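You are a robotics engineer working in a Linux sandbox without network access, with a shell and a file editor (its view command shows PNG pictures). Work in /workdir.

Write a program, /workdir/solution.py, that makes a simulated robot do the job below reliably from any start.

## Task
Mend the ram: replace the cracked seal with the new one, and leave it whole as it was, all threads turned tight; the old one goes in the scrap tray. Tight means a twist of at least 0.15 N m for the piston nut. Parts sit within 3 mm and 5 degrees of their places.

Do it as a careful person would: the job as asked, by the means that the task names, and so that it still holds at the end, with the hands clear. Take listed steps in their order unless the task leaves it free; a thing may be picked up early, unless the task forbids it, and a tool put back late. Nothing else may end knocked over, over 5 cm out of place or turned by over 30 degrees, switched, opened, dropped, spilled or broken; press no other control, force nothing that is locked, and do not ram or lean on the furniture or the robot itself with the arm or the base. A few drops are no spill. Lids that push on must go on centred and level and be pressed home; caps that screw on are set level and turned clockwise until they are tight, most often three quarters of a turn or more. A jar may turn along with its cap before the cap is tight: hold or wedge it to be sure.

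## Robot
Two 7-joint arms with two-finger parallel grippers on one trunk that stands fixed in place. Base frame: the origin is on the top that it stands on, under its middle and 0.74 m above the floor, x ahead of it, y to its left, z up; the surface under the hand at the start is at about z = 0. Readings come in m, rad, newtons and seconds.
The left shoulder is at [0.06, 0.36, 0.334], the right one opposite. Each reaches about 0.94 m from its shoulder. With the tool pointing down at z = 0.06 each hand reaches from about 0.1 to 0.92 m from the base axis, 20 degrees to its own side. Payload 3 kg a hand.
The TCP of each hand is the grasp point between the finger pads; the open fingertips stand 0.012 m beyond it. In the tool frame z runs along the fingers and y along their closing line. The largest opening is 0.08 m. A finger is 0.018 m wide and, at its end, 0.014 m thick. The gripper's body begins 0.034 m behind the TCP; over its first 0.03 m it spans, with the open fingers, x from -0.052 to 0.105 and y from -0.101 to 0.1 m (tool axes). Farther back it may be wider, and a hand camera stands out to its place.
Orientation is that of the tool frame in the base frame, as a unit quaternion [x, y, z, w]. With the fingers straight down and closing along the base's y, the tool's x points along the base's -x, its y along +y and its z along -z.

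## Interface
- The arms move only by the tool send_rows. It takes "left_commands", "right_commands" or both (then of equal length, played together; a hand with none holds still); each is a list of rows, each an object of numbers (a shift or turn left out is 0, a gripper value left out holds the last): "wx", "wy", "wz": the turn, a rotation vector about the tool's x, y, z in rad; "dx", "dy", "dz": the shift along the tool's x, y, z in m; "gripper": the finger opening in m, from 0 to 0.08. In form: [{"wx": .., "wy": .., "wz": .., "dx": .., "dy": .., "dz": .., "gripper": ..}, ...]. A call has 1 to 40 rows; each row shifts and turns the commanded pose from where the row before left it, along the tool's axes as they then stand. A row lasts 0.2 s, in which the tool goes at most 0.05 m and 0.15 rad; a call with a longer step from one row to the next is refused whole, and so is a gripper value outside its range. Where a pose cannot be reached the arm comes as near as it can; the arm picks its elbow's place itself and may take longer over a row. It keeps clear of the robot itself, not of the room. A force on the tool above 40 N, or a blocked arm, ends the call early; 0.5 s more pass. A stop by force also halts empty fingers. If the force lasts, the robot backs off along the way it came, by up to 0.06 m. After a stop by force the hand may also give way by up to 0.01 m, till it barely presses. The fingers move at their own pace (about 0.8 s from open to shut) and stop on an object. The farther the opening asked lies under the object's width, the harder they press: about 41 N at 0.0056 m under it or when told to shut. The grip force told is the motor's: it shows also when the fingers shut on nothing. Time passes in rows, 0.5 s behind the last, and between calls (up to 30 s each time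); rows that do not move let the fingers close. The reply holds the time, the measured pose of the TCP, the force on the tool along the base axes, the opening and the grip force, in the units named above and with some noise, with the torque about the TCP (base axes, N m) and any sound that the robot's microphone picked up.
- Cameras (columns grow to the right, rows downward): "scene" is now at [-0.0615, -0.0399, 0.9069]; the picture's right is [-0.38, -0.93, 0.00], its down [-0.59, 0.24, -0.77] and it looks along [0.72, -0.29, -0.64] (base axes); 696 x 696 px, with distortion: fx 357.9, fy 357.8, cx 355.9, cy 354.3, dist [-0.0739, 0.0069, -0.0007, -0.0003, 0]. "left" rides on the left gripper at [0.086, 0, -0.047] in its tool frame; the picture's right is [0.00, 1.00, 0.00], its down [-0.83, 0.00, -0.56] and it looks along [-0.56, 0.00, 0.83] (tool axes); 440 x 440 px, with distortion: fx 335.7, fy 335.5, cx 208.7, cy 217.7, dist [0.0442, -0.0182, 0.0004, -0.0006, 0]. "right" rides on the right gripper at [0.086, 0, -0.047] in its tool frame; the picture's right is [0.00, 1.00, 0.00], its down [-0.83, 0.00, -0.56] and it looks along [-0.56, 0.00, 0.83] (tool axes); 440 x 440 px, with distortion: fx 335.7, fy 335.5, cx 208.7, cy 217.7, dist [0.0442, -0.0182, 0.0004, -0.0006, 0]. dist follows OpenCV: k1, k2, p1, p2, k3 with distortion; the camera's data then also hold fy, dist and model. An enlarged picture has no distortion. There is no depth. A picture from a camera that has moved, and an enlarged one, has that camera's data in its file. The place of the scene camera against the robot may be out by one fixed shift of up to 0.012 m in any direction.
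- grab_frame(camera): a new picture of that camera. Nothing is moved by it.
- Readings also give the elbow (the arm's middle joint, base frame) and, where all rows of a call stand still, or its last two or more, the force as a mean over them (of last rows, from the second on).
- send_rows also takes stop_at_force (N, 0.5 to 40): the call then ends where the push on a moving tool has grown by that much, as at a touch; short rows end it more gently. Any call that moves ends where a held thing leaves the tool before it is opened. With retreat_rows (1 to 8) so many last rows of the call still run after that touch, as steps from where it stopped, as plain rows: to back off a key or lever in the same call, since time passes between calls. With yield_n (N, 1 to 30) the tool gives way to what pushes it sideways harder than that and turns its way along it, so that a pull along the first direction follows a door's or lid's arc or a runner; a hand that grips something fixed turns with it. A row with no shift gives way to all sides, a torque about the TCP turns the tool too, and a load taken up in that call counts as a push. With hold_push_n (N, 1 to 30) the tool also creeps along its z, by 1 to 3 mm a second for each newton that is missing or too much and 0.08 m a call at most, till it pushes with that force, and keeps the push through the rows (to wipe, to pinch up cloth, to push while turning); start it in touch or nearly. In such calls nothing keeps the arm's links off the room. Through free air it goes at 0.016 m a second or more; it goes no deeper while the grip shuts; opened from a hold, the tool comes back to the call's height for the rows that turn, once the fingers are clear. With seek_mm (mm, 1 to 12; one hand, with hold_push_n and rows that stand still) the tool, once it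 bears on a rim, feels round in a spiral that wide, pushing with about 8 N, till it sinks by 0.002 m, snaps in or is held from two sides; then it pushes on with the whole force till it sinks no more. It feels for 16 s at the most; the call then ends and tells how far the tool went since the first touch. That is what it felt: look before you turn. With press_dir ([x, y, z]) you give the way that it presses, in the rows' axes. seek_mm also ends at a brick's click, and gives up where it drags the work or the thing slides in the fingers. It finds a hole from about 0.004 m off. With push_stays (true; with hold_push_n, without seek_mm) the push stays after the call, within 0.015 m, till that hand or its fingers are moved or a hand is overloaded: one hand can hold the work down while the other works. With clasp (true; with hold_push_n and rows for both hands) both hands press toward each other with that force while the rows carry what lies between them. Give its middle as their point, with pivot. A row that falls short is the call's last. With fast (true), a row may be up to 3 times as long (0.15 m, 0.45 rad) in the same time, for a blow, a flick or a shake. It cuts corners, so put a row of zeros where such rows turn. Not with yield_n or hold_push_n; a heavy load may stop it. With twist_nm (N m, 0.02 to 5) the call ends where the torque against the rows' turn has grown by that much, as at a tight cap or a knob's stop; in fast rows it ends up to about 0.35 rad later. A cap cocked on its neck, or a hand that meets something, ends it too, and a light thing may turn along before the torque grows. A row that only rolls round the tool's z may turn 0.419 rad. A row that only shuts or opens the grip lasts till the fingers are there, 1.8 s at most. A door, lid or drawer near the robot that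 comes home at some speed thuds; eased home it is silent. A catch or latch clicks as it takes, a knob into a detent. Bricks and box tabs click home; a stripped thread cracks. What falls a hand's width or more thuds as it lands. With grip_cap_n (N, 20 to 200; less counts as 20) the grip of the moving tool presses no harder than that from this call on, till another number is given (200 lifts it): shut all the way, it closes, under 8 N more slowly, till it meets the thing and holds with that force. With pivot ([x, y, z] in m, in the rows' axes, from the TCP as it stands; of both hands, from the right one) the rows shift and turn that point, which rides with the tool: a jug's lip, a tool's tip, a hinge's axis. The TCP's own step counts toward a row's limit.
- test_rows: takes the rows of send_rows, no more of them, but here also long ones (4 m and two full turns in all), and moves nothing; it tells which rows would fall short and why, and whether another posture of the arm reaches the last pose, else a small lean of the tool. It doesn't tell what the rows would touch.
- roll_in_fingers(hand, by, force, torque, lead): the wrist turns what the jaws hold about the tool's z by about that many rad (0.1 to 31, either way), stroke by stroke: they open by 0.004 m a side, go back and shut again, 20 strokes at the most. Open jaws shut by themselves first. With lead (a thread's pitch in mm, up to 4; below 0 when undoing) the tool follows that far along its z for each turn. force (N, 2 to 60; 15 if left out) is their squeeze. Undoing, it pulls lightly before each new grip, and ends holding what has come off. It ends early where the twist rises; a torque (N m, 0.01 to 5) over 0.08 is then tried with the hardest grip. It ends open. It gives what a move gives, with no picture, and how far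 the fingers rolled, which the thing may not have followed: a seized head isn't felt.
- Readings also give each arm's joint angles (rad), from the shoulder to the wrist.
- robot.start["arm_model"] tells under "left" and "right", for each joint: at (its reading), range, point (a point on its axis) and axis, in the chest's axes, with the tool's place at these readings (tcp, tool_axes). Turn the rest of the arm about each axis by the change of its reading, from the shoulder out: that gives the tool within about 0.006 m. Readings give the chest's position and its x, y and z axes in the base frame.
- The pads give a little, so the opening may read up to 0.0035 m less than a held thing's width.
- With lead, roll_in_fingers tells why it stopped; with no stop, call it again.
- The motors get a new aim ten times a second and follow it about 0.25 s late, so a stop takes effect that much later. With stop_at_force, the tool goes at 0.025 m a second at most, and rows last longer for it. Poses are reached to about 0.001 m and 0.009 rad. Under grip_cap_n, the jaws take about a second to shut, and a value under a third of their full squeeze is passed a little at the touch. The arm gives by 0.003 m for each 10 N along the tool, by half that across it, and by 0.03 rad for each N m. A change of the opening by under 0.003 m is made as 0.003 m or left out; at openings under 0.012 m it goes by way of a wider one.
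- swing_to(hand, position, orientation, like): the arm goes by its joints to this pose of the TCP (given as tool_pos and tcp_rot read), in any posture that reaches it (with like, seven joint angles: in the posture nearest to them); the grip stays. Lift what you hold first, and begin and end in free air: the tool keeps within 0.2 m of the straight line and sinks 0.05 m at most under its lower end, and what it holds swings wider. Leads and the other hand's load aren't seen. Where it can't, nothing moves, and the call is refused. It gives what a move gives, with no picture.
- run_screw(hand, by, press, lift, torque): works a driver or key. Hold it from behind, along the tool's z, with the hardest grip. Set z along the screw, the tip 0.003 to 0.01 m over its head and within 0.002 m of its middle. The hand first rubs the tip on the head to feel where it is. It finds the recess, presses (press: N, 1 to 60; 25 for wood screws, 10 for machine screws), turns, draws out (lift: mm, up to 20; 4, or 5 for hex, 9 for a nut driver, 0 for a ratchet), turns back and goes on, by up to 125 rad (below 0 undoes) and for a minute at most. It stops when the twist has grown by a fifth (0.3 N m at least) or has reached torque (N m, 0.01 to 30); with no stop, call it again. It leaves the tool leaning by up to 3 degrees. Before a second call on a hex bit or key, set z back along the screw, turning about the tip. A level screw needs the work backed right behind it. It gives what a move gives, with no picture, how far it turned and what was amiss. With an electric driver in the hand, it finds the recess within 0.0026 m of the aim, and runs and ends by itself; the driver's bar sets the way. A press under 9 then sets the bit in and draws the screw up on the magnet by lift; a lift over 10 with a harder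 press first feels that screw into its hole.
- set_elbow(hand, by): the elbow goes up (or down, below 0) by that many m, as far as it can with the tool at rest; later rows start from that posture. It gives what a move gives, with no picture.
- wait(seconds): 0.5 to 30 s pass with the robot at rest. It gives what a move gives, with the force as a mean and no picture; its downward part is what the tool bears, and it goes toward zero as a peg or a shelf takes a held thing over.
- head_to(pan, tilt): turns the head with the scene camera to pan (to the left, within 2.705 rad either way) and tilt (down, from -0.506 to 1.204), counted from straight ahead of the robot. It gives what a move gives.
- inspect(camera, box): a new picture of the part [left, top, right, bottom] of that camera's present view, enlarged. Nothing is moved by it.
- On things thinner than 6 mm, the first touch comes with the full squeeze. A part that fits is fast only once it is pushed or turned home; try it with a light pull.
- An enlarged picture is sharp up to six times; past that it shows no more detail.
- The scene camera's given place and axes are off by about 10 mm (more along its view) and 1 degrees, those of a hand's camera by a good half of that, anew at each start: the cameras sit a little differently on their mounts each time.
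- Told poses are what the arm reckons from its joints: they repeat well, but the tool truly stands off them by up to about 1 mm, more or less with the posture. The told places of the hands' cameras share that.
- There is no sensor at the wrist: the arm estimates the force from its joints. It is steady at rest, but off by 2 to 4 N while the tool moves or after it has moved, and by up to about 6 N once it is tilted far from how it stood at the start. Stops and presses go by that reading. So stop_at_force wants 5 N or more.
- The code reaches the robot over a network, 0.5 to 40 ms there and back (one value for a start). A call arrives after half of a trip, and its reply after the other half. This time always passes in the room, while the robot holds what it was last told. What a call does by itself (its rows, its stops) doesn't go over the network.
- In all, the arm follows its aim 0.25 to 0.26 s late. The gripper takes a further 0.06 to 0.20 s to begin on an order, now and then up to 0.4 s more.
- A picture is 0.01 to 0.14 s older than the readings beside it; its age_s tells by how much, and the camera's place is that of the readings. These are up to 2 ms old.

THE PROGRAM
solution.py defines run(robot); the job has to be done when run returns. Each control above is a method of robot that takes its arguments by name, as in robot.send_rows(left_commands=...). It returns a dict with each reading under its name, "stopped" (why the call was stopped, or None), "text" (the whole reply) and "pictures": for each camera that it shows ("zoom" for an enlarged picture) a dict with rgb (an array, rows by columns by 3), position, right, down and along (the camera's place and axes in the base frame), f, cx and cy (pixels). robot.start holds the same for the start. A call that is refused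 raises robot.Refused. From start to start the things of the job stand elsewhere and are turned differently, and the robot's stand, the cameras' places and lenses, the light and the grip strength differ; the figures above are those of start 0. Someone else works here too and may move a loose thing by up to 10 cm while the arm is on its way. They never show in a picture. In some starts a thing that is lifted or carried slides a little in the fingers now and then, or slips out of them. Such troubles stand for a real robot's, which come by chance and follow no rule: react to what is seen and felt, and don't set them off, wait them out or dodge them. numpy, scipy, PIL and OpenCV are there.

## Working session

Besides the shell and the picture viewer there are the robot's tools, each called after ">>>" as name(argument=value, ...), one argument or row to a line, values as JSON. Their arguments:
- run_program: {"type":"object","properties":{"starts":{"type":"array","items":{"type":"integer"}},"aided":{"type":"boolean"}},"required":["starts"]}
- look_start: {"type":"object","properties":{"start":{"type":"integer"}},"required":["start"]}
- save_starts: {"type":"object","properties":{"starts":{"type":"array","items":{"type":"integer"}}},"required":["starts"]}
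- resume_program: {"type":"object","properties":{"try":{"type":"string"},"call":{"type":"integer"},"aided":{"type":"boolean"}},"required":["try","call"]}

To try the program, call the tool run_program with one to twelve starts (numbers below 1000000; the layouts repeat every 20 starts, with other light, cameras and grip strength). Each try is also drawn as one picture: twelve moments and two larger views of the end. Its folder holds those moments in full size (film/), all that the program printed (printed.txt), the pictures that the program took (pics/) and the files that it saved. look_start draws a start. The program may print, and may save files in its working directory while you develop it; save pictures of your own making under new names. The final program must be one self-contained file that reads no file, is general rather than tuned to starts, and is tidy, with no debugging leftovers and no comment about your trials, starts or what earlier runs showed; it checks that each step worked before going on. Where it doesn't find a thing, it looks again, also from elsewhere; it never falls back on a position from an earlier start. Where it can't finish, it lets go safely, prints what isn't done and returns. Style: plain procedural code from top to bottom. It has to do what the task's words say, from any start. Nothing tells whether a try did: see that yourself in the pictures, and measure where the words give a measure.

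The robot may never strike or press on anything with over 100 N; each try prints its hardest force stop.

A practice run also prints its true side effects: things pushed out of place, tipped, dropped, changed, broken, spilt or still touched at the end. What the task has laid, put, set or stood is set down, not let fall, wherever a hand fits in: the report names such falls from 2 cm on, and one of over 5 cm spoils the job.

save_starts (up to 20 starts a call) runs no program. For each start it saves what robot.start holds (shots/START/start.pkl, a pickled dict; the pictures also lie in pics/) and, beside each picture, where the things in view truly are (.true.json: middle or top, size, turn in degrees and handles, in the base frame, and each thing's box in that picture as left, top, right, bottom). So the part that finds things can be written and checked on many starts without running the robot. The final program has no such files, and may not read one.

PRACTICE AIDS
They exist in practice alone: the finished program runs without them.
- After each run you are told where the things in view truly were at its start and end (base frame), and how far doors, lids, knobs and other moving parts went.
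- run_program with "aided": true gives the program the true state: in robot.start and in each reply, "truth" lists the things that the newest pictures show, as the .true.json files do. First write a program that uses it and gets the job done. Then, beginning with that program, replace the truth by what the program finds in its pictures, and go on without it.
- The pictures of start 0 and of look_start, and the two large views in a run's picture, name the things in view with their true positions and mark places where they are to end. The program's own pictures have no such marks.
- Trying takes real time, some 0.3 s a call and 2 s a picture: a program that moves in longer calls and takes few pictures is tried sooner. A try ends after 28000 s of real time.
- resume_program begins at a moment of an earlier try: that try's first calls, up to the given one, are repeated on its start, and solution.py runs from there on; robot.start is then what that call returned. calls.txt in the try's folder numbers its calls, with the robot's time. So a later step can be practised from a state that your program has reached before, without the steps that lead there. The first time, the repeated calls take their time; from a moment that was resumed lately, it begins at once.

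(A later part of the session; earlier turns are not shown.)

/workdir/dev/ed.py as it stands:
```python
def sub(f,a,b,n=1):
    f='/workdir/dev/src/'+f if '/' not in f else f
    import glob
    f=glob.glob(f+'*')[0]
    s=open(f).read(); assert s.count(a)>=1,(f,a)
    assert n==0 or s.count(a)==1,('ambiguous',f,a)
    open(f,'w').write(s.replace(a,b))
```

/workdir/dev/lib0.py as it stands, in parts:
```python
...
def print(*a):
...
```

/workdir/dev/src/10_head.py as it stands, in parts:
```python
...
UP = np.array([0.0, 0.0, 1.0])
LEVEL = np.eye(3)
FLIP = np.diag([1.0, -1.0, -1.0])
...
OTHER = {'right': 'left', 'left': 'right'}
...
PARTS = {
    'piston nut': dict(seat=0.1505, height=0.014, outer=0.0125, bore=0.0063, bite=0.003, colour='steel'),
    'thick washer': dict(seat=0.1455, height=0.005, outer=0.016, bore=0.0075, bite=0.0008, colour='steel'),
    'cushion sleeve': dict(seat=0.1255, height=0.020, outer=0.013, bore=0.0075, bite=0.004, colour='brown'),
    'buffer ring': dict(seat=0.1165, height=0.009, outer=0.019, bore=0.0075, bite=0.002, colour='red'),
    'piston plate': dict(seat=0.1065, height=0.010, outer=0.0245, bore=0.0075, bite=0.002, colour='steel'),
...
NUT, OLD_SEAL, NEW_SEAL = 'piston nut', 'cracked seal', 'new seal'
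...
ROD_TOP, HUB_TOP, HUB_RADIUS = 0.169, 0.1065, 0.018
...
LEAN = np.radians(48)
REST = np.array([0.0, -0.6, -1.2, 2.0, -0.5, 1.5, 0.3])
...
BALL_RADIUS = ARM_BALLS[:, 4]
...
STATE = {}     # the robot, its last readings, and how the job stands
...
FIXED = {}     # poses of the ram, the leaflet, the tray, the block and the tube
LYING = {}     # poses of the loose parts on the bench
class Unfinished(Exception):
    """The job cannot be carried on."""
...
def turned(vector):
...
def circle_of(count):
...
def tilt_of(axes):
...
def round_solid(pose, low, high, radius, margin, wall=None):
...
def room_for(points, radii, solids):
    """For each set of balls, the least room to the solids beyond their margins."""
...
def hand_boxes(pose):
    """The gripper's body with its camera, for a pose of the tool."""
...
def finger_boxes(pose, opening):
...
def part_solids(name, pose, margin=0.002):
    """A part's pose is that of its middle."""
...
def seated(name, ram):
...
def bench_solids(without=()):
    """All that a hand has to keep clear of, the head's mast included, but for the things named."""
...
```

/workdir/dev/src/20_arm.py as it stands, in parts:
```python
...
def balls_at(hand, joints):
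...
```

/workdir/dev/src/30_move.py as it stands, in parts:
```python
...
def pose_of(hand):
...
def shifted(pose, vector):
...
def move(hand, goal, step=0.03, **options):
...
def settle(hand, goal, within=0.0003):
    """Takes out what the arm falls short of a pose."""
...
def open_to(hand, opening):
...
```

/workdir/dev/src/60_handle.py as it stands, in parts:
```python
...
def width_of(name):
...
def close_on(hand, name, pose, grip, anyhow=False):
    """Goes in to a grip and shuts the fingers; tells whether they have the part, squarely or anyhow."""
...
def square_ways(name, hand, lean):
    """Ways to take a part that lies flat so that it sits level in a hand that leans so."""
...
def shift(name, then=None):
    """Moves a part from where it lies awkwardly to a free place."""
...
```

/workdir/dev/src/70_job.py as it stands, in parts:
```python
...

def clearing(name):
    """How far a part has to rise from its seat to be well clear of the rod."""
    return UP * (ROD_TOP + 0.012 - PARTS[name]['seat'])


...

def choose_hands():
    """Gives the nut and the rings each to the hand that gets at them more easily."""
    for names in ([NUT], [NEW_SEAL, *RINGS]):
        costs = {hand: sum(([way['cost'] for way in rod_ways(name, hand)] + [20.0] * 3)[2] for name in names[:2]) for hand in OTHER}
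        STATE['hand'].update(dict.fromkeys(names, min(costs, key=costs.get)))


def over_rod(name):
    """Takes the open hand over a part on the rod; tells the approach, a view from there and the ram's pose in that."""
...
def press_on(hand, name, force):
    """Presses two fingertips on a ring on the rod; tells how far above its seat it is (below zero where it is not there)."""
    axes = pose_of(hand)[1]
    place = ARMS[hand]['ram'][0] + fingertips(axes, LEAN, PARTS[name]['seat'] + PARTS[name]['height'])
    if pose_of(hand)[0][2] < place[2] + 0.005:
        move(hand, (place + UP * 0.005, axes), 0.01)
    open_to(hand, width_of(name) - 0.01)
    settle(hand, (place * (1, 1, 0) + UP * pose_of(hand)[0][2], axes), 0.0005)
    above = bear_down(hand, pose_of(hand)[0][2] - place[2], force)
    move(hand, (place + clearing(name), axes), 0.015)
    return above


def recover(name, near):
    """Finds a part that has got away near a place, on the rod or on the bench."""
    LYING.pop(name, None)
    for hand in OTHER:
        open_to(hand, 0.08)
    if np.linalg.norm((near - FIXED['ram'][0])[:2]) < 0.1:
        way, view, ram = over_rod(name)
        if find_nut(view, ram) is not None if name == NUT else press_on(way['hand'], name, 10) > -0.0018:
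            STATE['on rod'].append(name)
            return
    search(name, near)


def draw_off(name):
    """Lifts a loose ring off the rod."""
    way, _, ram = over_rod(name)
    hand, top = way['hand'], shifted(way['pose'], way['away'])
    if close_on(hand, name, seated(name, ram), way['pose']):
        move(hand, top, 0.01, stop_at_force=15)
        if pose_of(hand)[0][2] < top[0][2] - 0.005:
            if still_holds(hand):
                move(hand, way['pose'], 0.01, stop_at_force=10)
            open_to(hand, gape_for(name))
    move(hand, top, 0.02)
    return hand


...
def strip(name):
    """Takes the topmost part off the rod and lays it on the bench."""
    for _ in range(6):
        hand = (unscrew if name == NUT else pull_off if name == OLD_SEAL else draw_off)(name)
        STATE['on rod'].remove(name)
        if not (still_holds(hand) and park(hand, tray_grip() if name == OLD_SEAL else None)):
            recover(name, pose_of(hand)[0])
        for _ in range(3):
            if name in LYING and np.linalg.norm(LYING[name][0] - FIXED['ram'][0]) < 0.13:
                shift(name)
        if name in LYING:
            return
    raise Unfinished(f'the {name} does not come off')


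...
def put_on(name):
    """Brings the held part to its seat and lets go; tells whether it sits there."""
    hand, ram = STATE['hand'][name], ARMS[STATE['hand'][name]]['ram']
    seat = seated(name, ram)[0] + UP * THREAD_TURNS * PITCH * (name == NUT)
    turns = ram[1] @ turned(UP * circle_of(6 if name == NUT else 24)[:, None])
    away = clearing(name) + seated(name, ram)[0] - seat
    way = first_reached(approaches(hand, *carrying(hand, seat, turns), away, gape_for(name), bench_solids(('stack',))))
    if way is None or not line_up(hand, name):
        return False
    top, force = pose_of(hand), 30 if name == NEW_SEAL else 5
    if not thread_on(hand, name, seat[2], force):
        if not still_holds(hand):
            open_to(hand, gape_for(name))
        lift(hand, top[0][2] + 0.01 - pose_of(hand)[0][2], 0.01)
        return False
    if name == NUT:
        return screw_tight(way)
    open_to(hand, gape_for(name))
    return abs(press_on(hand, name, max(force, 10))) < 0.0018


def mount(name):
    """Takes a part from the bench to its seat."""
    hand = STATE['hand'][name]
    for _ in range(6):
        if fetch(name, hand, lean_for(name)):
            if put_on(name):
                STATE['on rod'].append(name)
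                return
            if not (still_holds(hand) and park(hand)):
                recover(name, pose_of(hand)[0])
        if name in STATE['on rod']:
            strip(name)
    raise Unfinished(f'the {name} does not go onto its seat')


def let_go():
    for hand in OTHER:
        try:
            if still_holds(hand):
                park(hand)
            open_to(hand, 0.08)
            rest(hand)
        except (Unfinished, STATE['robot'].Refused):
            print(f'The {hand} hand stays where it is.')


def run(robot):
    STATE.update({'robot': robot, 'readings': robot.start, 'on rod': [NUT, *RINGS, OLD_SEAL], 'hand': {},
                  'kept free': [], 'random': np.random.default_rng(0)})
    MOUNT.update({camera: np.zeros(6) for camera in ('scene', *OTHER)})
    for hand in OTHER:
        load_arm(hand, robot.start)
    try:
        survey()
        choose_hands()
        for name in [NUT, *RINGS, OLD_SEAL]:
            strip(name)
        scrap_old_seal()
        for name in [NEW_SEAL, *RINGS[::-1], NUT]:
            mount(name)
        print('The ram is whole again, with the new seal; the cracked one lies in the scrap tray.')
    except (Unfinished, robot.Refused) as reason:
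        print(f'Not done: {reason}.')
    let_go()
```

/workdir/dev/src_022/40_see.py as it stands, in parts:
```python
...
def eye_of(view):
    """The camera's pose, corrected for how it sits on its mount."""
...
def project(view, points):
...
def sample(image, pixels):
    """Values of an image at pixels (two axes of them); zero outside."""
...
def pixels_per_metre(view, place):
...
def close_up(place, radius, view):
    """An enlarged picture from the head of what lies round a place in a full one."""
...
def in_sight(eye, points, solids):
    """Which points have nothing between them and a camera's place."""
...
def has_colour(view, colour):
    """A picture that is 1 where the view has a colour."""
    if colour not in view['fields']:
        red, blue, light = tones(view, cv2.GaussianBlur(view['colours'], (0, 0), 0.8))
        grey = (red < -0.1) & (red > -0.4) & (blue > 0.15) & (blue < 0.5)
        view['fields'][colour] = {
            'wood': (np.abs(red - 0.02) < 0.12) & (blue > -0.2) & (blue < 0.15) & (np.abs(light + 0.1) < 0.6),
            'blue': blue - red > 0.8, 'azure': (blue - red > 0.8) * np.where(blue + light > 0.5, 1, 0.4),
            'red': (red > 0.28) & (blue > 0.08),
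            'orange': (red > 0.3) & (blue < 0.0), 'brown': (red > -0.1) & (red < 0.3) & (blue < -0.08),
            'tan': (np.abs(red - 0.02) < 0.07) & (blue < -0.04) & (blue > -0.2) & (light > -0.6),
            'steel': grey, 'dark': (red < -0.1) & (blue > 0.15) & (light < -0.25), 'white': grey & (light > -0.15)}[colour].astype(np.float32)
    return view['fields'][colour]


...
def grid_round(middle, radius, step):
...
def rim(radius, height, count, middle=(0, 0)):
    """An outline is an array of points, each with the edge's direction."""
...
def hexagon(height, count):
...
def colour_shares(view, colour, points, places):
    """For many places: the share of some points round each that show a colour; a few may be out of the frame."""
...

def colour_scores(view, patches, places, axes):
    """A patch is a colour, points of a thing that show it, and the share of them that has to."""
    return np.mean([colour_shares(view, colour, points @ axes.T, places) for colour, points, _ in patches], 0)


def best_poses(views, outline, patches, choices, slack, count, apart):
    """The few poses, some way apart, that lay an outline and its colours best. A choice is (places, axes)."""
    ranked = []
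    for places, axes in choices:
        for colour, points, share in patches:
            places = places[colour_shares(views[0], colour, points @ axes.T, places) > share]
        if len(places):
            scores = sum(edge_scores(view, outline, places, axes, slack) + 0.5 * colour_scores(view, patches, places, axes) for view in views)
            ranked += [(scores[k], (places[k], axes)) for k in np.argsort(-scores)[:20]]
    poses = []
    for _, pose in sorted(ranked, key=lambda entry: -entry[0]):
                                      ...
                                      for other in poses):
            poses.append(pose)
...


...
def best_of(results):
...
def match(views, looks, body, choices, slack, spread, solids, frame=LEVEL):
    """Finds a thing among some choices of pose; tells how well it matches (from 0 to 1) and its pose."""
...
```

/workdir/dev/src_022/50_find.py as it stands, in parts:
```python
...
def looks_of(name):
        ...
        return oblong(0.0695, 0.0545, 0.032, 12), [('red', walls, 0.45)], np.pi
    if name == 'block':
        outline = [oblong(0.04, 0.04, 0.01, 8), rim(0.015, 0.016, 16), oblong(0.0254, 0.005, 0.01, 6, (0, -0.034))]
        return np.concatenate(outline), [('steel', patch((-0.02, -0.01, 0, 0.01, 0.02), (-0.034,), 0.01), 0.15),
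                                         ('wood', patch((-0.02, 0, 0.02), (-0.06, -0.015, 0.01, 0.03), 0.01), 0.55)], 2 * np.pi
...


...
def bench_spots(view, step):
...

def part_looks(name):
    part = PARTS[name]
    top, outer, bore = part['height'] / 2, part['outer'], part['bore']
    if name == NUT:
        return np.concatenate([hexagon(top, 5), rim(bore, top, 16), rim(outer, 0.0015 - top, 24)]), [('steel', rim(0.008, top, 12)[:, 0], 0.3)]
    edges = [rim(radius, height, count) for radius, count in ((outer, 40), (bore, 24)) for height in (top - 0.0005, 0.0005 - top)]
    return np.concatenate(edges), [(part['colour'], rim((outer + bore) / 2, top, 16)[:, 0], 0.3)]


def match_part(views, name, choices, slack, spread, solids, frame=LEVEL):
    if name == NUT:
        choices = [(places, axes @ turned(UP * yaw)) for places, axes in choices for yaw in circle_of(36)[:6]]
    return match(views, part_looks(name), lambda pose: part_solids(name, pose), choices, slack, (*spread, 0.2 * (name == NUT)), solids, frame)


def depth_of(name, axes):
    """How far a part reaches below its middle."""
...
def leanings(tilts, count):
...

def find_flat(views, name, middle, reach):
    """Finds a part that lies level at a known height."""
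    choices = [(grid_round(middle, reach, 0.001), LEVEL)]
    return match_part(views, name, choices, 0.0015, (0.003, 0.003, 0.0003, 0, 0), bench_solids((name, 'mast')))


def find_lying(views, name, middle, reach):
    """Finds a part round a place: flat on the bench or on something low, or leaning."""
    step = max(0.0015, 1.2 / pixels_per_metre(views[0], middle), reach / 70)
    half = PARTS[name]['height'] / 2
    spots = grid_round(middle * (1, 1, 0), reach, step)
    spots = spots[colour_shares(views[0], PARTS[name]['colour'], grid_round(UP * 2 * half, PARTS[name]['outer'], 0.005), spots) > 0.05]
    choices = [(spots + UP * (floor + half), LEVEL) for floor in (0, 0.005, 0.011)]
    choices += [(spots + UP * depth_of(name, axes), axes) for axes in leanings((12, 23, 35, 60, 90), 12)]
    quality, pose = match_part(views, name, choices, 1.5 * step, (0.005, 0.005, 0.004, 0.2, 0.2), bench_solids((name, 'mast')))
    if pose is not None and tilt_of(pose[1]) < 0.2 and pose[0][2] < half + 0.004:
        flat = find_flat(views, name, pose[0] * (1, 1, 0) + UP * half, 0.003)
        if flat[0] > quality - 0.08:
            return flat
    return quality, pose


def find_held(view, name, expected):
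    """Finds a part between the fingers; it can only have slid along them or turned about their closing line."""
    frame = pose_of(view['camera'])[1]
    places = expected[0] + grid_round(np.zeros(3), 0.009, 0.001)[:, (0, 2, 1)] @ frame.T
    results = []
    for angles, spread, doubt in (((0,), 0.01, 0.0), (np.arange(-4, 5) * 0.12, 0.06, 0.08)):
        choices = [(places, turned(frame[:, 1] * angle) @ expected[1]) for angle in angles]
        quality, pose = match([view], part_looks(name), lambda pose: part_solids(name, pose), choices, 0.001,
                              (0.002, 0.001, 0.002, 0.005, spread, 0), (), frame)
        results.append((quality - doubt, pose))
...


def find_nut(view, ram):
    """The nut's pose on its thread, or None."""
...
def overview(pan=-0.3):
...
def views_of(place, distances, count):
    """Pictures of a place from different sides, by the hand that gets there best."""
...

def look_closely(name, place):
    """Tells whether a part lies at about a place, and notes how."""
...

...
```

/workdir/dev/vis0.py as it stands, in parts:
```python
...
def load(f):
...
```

```bash
cd /workdir && cat > /tmp/e3.py <<'E'
exec(open('/workdir/dev/ed.py').read())
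sub('40','''def colour_scores(view, patches, places, axes):
    """A patch is a colour, points of a thing that show it, and the share of them that has to."""
    return np.mean([colour_shares(view, colour, points @ axes.T, places) for colour, points, _ in patches], 0)
''','''def on_near_face(view, points, place, axes):
    """Points of a thing's top, turned with it; of its underside where that faces the camera."""
    return points * (1, 1, np.copysign(1, (view['place'] - place) @ axes[:, 2])) @ axes.T


def colour_scores(view, patches, places, axes):
    """A patch is a colour, points of a thing that show it, and the share of them that has to."""
    return np.mean([colour_shares(view, colour, on_near_face(view, points, places[0], axes), places) for colour, points, _ in patches], 0)
''')
sub('40',"""            places = places[colour_shares(views[0], colour, points @ axes.T, places) > share]
""","""            if len(places):
                places = places[colour_shares(views[0], colour, on_near_face(views[0], points, places[0], axes), places) > share]
""")
sub('40',"""            'steel': grey,""","""            'any': np.ones_like(red), 'steel': grey,""")
sub('50','''def part_looks(name):
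    part = PARTS[name]
    top, outer, bore = part['height'] / 2, part['outer'], part['bore']
    if name == NUT:
        return np.concatenate([hexagon(top, 5), rim(bore, top, 16), rim(outer, 0.0015 - top, 24)]), [('steel', rim(0.008, top, 12)[:, 0], 0.3)]
    edges = [rim(radius, height, count) for radius, count in ((outer, 40), (bore, 24)) for height in (top - 0.0005, 0.0005 - top)]
    return np.concatenate(edges), [(part['colour'], rim((outer + bore) / 2, top, 16)[:, 0], 0.3)]


def match_part(views, name, choices, slack, spread, solids, frame=LEVEL):
    if name == NUT:
        choices = [(places, axes @ turned(UP * yaw)) for places, axes in choices for yaw in circle_of(36)[:6]]
    return match(views, part_looks(name), lambda pose: part_solids(name, pose), choices, slack, (*spread, 0.2 * (name == NUT)), solids, frame)
''','''def part_looks(name, on_side=False):
    """On its side a metal part only mirrors the bench, so its colour tells nothing."""
    part = PARTS[name]
    top, outer, bore = part['height'] / 2, part['outer'], part['bore']
    if name == NUT:
        edges = [hexagon(top, 5), rim(bore, top, 16), rim(outer, 0.0012 - top, 24), rim(bore, -top, 16)]
    else:
        edges = [rim(radius, height, count) for radius, count in ((outer, 40), (bore, 24)) for height in (top - 0.0005, 0.0005 - top)]
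    return np.concatenate(edges), [('any' if on_side else part['colour'], rim((width_of(name) / 2 + bore) / 2, top, 16)[:, 0], 0.3)]


def match_part(views, name, choices, slack, spread, solids):
    on_side = all(abs(axes[2, 2]) < 0.4 for _, axes in choices)
    if name == NUT:
        choices = [(places, axes @ turned(UP * yaw)) for places, axes in choices for yaw in circle_of(24)[:4]]
    quality, pose = match(views, part_looks(name, on_side), lambda pose: part_solids(name, pose), choices, slack, (*spread, 0.2 * (name == NUT)), solids)
    return (1.6 * quality - 0.65 if on_side else quality), pose
''')
sub('50','''def find_flat(views, name, middle, reach):
    """Finds a part that lies level at a known height."""
    choices = [(grid_round(middle, reach, 0.001), LEVEL)]
''','''def find_flat(views, name, middle, reach):
    """Finds a part that lies level at a known height."""
    choices = [(grid_round(middle, reach, 0.001), LEVEL)]
''')
s=open('/workdir/dev/src/50_find.py').read()
a=s.index('def find_lying('); b=s.index('def find_held(')
s=s[:a]+'''def find_lying(views, name, middle, reach):
    """Finds a part round a place: flat or leaning on the bench, else on top of something, else on its side."""
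    step, half = max(0.0015, 1.2 / pixels_per_metre(views[0], middle), reach / 70), PARTS[name]['height'] / 2
    spots = grid_round(middle * (1, 1, 0), reach, step)
    coloured = spots[colour_shares(views[0], PARTS[name]['colour'], grid_round(UP * 2 * half, PARTS[name]['outer'] + 0.01, 0.004), spots) > 0.02]
    flat, leaning = [LEVEL], leanings((12, 23, 35, 55), 12)
    if name == NUT:
        flat, leaning = flat + [FLIP], leanings((15, 32, 148, 165), 8)
    tries = [(coloured, [*itertools.product((0, 0.005, 0.011), flat), *itertools.product((0,), leaning)]),
             (coloured, [*itertools.product((0.018, 0.031, 0.038), flat), *itertools.product((0.011,), leaning)]),
             (spots[::2], list(itertools.product((0,), leanings((100,), 24) if name == NUT else leanings((80,), 24))))]
    best = 0.0, None
    for places, lies in tries[:3 if reach < 0.1 else 1]:
        if best[0] < 0.88:
            choices = [(places + UP * (floor + depth_of(name, axes)), axes) for floor, axes in lies]
            best = best_of([best, match_part(views, name, choices, 1.5 * step, (0.005, 0.005, 0.004, 0.2, 0.2), bench_solids((name, 'mast')))])
    quality, pose = best
    if pose is not None and tilt_of(pose[1]) < 0.2 and pose[0][2] < half + 0.004:
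        flat = find_flat(views, name, pose[0] * (1, 1, 0) + UP * half, 0.003)
        if flat[0] > quality - 0.08:
            return flat
    return quality, pose


'''+s[b:]
a=s.index('def look_closely(')
s=s[:a]+'''def resting_arms():
    return [round_solid((ball, LEVEL), -radius, radius, radius, 0) for hand in OTHER for ball, radius in zip(balls_at(hand, REST)[0], BALL_RADIUS)]


def look_closely(name, place):
    """Tells whether a part lies at about a place, and notes how."""
    views = views_of(place, (0.18, 0.26), 2)
    quality, pose = find_lying(views, name, place, 0.05) if views else (0.0, None)
    if quality < 0.72 or room_for(pose[0][None, None], 0.0, resting_arms())[0] < 0.015:
        return False
    LYING[name] = pose
    return True


def nearest_first(spots, place):
    return spots[np.argsort(np.linalg.norm(spots - place, axis=1))]


def changes(view, near):
    """Places where the head's view of the bench has changed since the survey and no known part lies;
    the nearest first, but those behind the rod last."""
    change = np.linalg.norm(cv2.GaussianBlur(view['colours'] - STATE.setdefault('first view', view['colours']), (0, 0), 1.5), axis=2)
    spots, eye = bench_spots(view, 0.011) + UP * 0.007, eye_of(view)[0]
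    strength = sample(change, project(view, spots)[None])[0]
    spots = spots[np.argsort(-strength)[:(strength > 0.12).sum()]]
    spots = spots[in_sight(eye, spots, resting_arms())]
    for name, pose in LYING.items():
        spots = spots[np.linalg.norm(spots - pose[0], axis=1) > PARTS[name]['outer'] + 0.022]
    places, column = [], round_solid(FIXED['ram'], 0.07, ROD_TOP + 0.015, 0.04, 0)
    for free in (True, False):
        group, found = spots[in_sight(eye, spots, [column]) == free], []
        while len(group) and len(found) < 6:
            apart = np.linalg.norm(group - group[0], axis=1)
            found.append(group[apart < 0.05].mean(0))
            group = group[apart > 0.06]
        places += sorted(found, key=lambda place: np.linalg.norm(place - near))
    return places


def sightings(name, near):
    """Places where a part may lie, from a place outward: first as the head sees them, then as the hands do."""
    view = overview()
    yield from changes(view, near)
    if name == NEW_SEAL:
        found = []
        for tile in nearest_first(grid_round(near, 0.8, 0.26), near):
            if np.linalg.norm(STATE['bare'] - tile, axis=1).min() < 0.15 and not any(quality > 0.88 for quality, _ in found):
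                found.append(find_lying([close_up(tile, 0.22, overview())], name, tile, 0.2))
        yield from [pose[0] for quality, pose in sorted(found, key=lambda sighting: -sighting[0])[:3] if quality > 0.55]
    yield near
    for tile in nearest_first(grid_round(near, 0.4, 0.2), near):
        views = views_of(tile, (0.35,), 1)
        quality, pose = find_lying(views, name, tile, 0.2) if views else (0.0, None)
        if quality > 0.65:
            yield pose[0]


def search(name, near):
    """Looks for a part all over the bench."""
    LYING.pop(name, None)
    if not any(look_closely(name, place) for place in sightings(name, near * (1, 1, 0))):
        raise Unfinished(f'the {name} is not to be found')
'''
open('/workdir/dev/src/50_find.py','w').write(s)
sub('50',"""    if name == 'block':
        spots = spots[np.linalg.norm(spots - FIXED['ram'][0], axis=1) < 0.5]
""","""    if name in ('block', 'tube'):
        away = np.linalg.norm(spots - FIXED['ram'][0], axis=1)
        spots = spots[away < 0.5 if name == 'block' else away > 0.25]
""")
sub('50',"found.append(find_lying([close_up(tile, 0.22, overview())], name, tile, 0.2))","found.append(find_lying([close_up(tile, 0.22, view)], name, tile, 0.2))")
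sub('50',"        found = []\n        for tile","        view, found = overview(), []\n        for tile")
sub('50',"    view = overview()\n    yield from changes(view, near)\n","    yield from changes(overview(), near)\n")
# job
sub('70','''    if pose_of(hand)[0][2] < place[2] + 0.005:
        move(hand, (place + UP * 0.005, axes), 0.01)
''','''    if pose_of(hand)[0][2] < place[2] + 0.005:
        settle(hand, (place + UP * 0.006, axes), 0.001)
''')
sub('70','''        if find_nut(view, ram) is not None if name == NUT else press_on(way['hand'], name, 10) > -0.0018:
            STATE['on rod'].append(name)
            return
    search(name, near)
''','''        if name == NUT:
            STATE['above'] = -1.0 if find_nut(view, ram) is None else 1.0
        else:
            STATE['above'] = press_on(way['hand'], name, push_for(name))
        if STATE['above'] > -0.0018:
            STATE['on rod'].append(name)
            return
    search(name, near)
''')
sub('70','''def clearing(name):''','''def push_for(name):
    return 30 if name == NEW_SEAL else 10


def clearing(name):''')
sub('70','''    """Lifts a loose ring off the rod."""
    way, _, ram = over_rod(name)
    hand, top = way['hand'], shifted(way['pose'], way['away'])
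    if close_on(hand, name, seated(name, ram), way['pose']):
''','''    """Lifts a loose ring off the rod, from its seat or from where it has caught above that."""
    way, _, ram = over_rod(name)
    hand, top, above = way['hand'], shifted(way['pose'], way['away']), UP * STATE['above'] * (STATE['above'] > 0.0018)
    if above.any():
        open_to(hand, 0.08)
    if close_on(hand, name, shifted(seated(name, ram), above), shifted(way['pose'], above), anyhow=above.any()):
''')
sub('70',"        hand = (unscrew if name == NUT else pull_off if name == OLD_SEAL else draw_off)(name)\n        STATE['on rod'].remove(name)\n",
"""        tight = name in (OLD_SEAL, NEW_SEAL) and STATE['above'] < 0.015
        hand = (unscrew if name == NUT else pull_off if tight else draw_off)(name)
        STATE['on rod'].remove(name)
        STATE['above'] = 0.0
""")
sub('70',"        if STATE['above'] > -0.0018:\n            STATE['on rod'].append(name)\n            return\n","        if STATE['above'] > -0.0018:\n            STATE['on rod'].append(name)\n            return\n    STATE['above'] = 0.0\n")
sub('70',"    return abs(press_on(hand, name, max(force, 10))) < 0.0018","    return abs(press_on(hand, name, push_for(name))) < 0.0018")
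sub('70',"""        if name in STATE['on rod']:
            strip(name)
    raise""","""        if name in STATE['on rod']:
            if STATE['above'] < 0.0018:
                return
            strip(name)
    raise""")
sub('70',"""def let_go():""",'''def lay_ready(name):
    """Sees to it that a part lies where its hand can take it, and that nothing is put in the way."""
    for _ in range(8):
        ways = square_ways(name, STATE['hand'][name], LEAN) if name in LYING else []
        if ways and ways[0]['cost'] < 5:
            STATE['kept free'] = hand_boxes(ways[0]['pose']) + finger_boxes(ways[0]['pose'], 0.08)
            return
        shift(name, (STATE['hand'][name], LEAN))


def let_go():''')
sub('70',"        choose_hands()\n","        choose_hands()\n        lay_ready(NEW_SEAL)\n")
sub('70',"'kept free': [],","'above': 0.0, 'kept free': [],")
E
python /tmp/e3.py; grep -n "lies_flat\|pick_ways\|, frame" dev/src/*.py; python - <<'E'
import pickle,glob
D=pickle.load(open(glob.glob('/workdir/runs/022_start11/s048*')[0],'rb'))
print([t for t in D['truth'] if 'backing' in t['name']][:2])
E
```

```text
dev/src/40_see.py:216:def fit(views, outline, body, pose, spread, slack, solids=(), frame=LEVEL):
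dev/src/40_see.py:261:def match(views, looks, body, choices, slack, spread, solids, frame=LEVEL):
dev/src/40_see.py:266:        pose, found, seen = fit(views, outline, body, start, spread, 1.3 * slack, solids, frame)
dev/src/50_find.py:170:                              (0.002, 0.001, 0.002, 0.005, spread, 0), (), frame)
[{'name': 'backing ring', 'centre': [0.276, -0.149, 0.079], 'size': [0.051, 0.051, 0.006], 'yaw': -45.0, 'tilt': 0, 'foot_top_z': [0.076, 0.082]}, {'name': 'backing ring', 'centre': [0.22, -0.083, 0.011], 'size': [0.051, 0.051, 0.006], 'yaw': -67.0, 'tilt': 20, 'foot_top_z': [-0.003, 0.025]}]
```

```bash
cd /workdir && ls && wc -l dev/src/* && cat dev/mk.sh && cat dev/hooks.py
```

```text
dev
ds
mont.py
pics
pk.py
runs
shots
solution.py
start0
v
  238 dev/src/10_head.py
  137 dev/src/20_arm.py
  248 dev/src/30_move.py
  268 dev/src/40_see.py
  354 dev/src/50_find.py
  247 dev/src/60_handle.py
  407 dev/src/70_job.py
 1899 total
#!/bin/bash
# mk.sh [final|dev] extra...
cd /workdir/dev; m=$1; shift
if [ $m = final ]; then cat src/*.py > ../solution.py; else cat src/*.py hooks.py "$@" > ../solution.py; fi
python -m py_compile ../solution.py && wc -l ../solution.py; rm -rf ../__pycache__


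# ======== development hooks
import pickle, builtins, time, traceback
np.set_printoptions(precision=4, suppress=True, linewidth=200)
DEV = dict(n=0, truth={}, t0=time.time())
def log(*a):
    with open('log.txt', 'a') as f: builtins.print(f"[{STATE.get('readings',{}).get('time',0):6.1f}]", *a, file=f)
def note(*a): log(*a)
_call = call
class TimeUp(Exception): pass
def call(control, **arguments):
    if time.time() - DEV['t0'] > DEV.get('limit', 3600): raise TimeUp()
    try: r = _call(control, **arguments)
    except STATE['robot'].Refused as e:
        log('REFUSED', control, str(e)[:200]); raise
    DEV['calls'] = DEV.get('calls', 0) + 1
    for t in r.get('truth', []):
        if t['name'] in ('guide ring', 'backing ring') and 0.065 < t['centre'][2] < 0.083 and 'ram' in FIXED and np.linalg.norm(np.array(t['centre'][:2]) - FIXED['ram'][0][:2]) < 0.02: continue
        DEV['truth'][t['name']] = t
    DEV['last truth'] = r.get('truth', [])
    extra = ' | '.join(l for l in r['text'].split('\n') if l.startswith(('stopped', 'heard', 'fingers', 'strokes')) or 'short' in l)
    if control == 'roll_in_fingers':
        h = arguments['hand']; extra += f" p{pose_of(h)[0]} q7 {joints_of(h)[6]:.2f} op{opening_of(h)} " + true_of(NUT)
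    if extra: log(f"   #{DEV['calls']} {control}: {extra[:330]}")
    return r
_view_of = view_of
def view_of(camera, shot):
    import sys
    DEV['n'] += 1; v = _view_of(camera, shot); f = sys._getframe(2); tag = f.f_code.co_name
    if tag in ('look_round', 'close_up'): tag = f.f_back.f_code.co_name
    tag = tag.strip('<>')
    v['n'] = DEV['n']
    pickle.dump(dict(pic=shot, cam=camera, r={k: x for k, x in STATE['readings'].items() if k != 'pictures'}, truth=DEV.get('last truth', []),
                     FIXED=FIXED, LYING=LYING, MOUNT=MOUNT, WOOD=WOOD, ARMS=ARMS, STATE={k: x for k, x in STATE.items() if k not in ('robot', 'readings', 'free')}),
                open(f"s{DEV['n']:03d}_{tag}.pkl", 'wb'))
    return v
def brief(x):
    if isinstance(x, (bool, np.bool_, str, int, type(None))): return str(x)
    if isinstance(x, (float, np.floating)): return f'{x:.4f}'
    if isinstance(x, np.ndarray): return str(x) if x.shape == (3,) else (f'tilt{np.degrees(tilt_of(x)):.0f}' if x.shape == (3, 3) else '')
    if isinstance(x, dict): return (f"<{x['hand']} c{x['cost']:.1f} az{np.degrees(bearing(x['pose'][1][:,0])):.0f} l{np.degrees(np.arccos(np.clip(-x['pose'][1][2,2],-1,1))):.0f} {x['pose'][0]}>" if 'away' in x else f"#{x['n']}" if 'n' in x else '')
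    if isinstance(x, (list, tuple)): return '(' + ' '.join(brief(y) for y in x[:2]) + (f' ..{len(x)})' if len(x) > 2 else ')')
    return ''
def true_of(name):
    t = DEV['truth'].get(name)
    return f"TRUE {t['centre']} y{t['yaw']} t{t.get('tilt')}" if t and 'centre' in t else ''
DEV['depth'] = 0
def traced(name, enter=False):
    f = globals()[name]
    def g(*a, **k):
        if enter: log(' ' * DEV['depth'] + name, *[brief(x) for x in a], f"@{DEV.get('calls', 0)}")
        t = time.time(); DEV['depth'] += 1
        try: r = f(*a, **k)
        finally: DEV['depth'] -= 1
        part = [x for x in a if isinstance(x, str) and x in PARTS]; hand = [x for x in a if isinstance(x, str) and x in OTHER]
        if hand and not part and ARMS[hand[0]]['holds']: part = [ARMS[hand[0]]['holds'][0]]
        rd = STATE['readings']
        log(' ' * DEV['depth'] + name, *([] if enter else [brief(x) for x in a[:3]]), '->', brief(r), true_of(part[0]) if part else '',
            f"p{pose_of(hand[0])[0]} op{opening_of(hand[0])} F{rd[hand[0] + '_contact_force']}" if hand else '', f'{time.time()-t:.0f}s' if time.time() - t > 3 else '')
        return r
    globals()[name] = g
for _n in ('swing', 'find_flat', 'find_lying', 'find_held', 'find_nut', 'close_on', 'bear_down', 'press_on', 'tighten', 'grip_nut', 'first_reached', 'set_down', 'spot', 'calibrate', 'tray_grip', 'thread_on', 'line_up', 'screw_tight', 'look_closely'): traced(_n)
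for _n in ('survey', 'strip', 'mount', 'scrap_old_seal', 'search', 'recover', 'shift', 'pick', 'park', 'put_on', 'pull_off', 'over_tray'): traced(_n, True)
_travel = travel
def travel(hand, goal, joints):
    r = _travel(hand, goal, joints)
    if not r: log(' ' * DEV['depth'] + 'TRAVEL FAILED', hand, goal[0], joints, 'at', pose_of(hand)[0], joints_of(hand))
    return r
_run = run
def run(robot):
    try: _run(robot)
    except Exception:
        log(traceback.format_exc()); builtins.print(traceback.format_exc()[-600:])
    log('END', f'{time.time()-DEV["t0"]:.0f}s real', DEV.get('calls'), 'calls', DEV['n'], 'pictures', f'{time.process_time():.0f}s cpu', __import__('resource').getrusage(0).ru_maxrss // 1024, 'MB')
```

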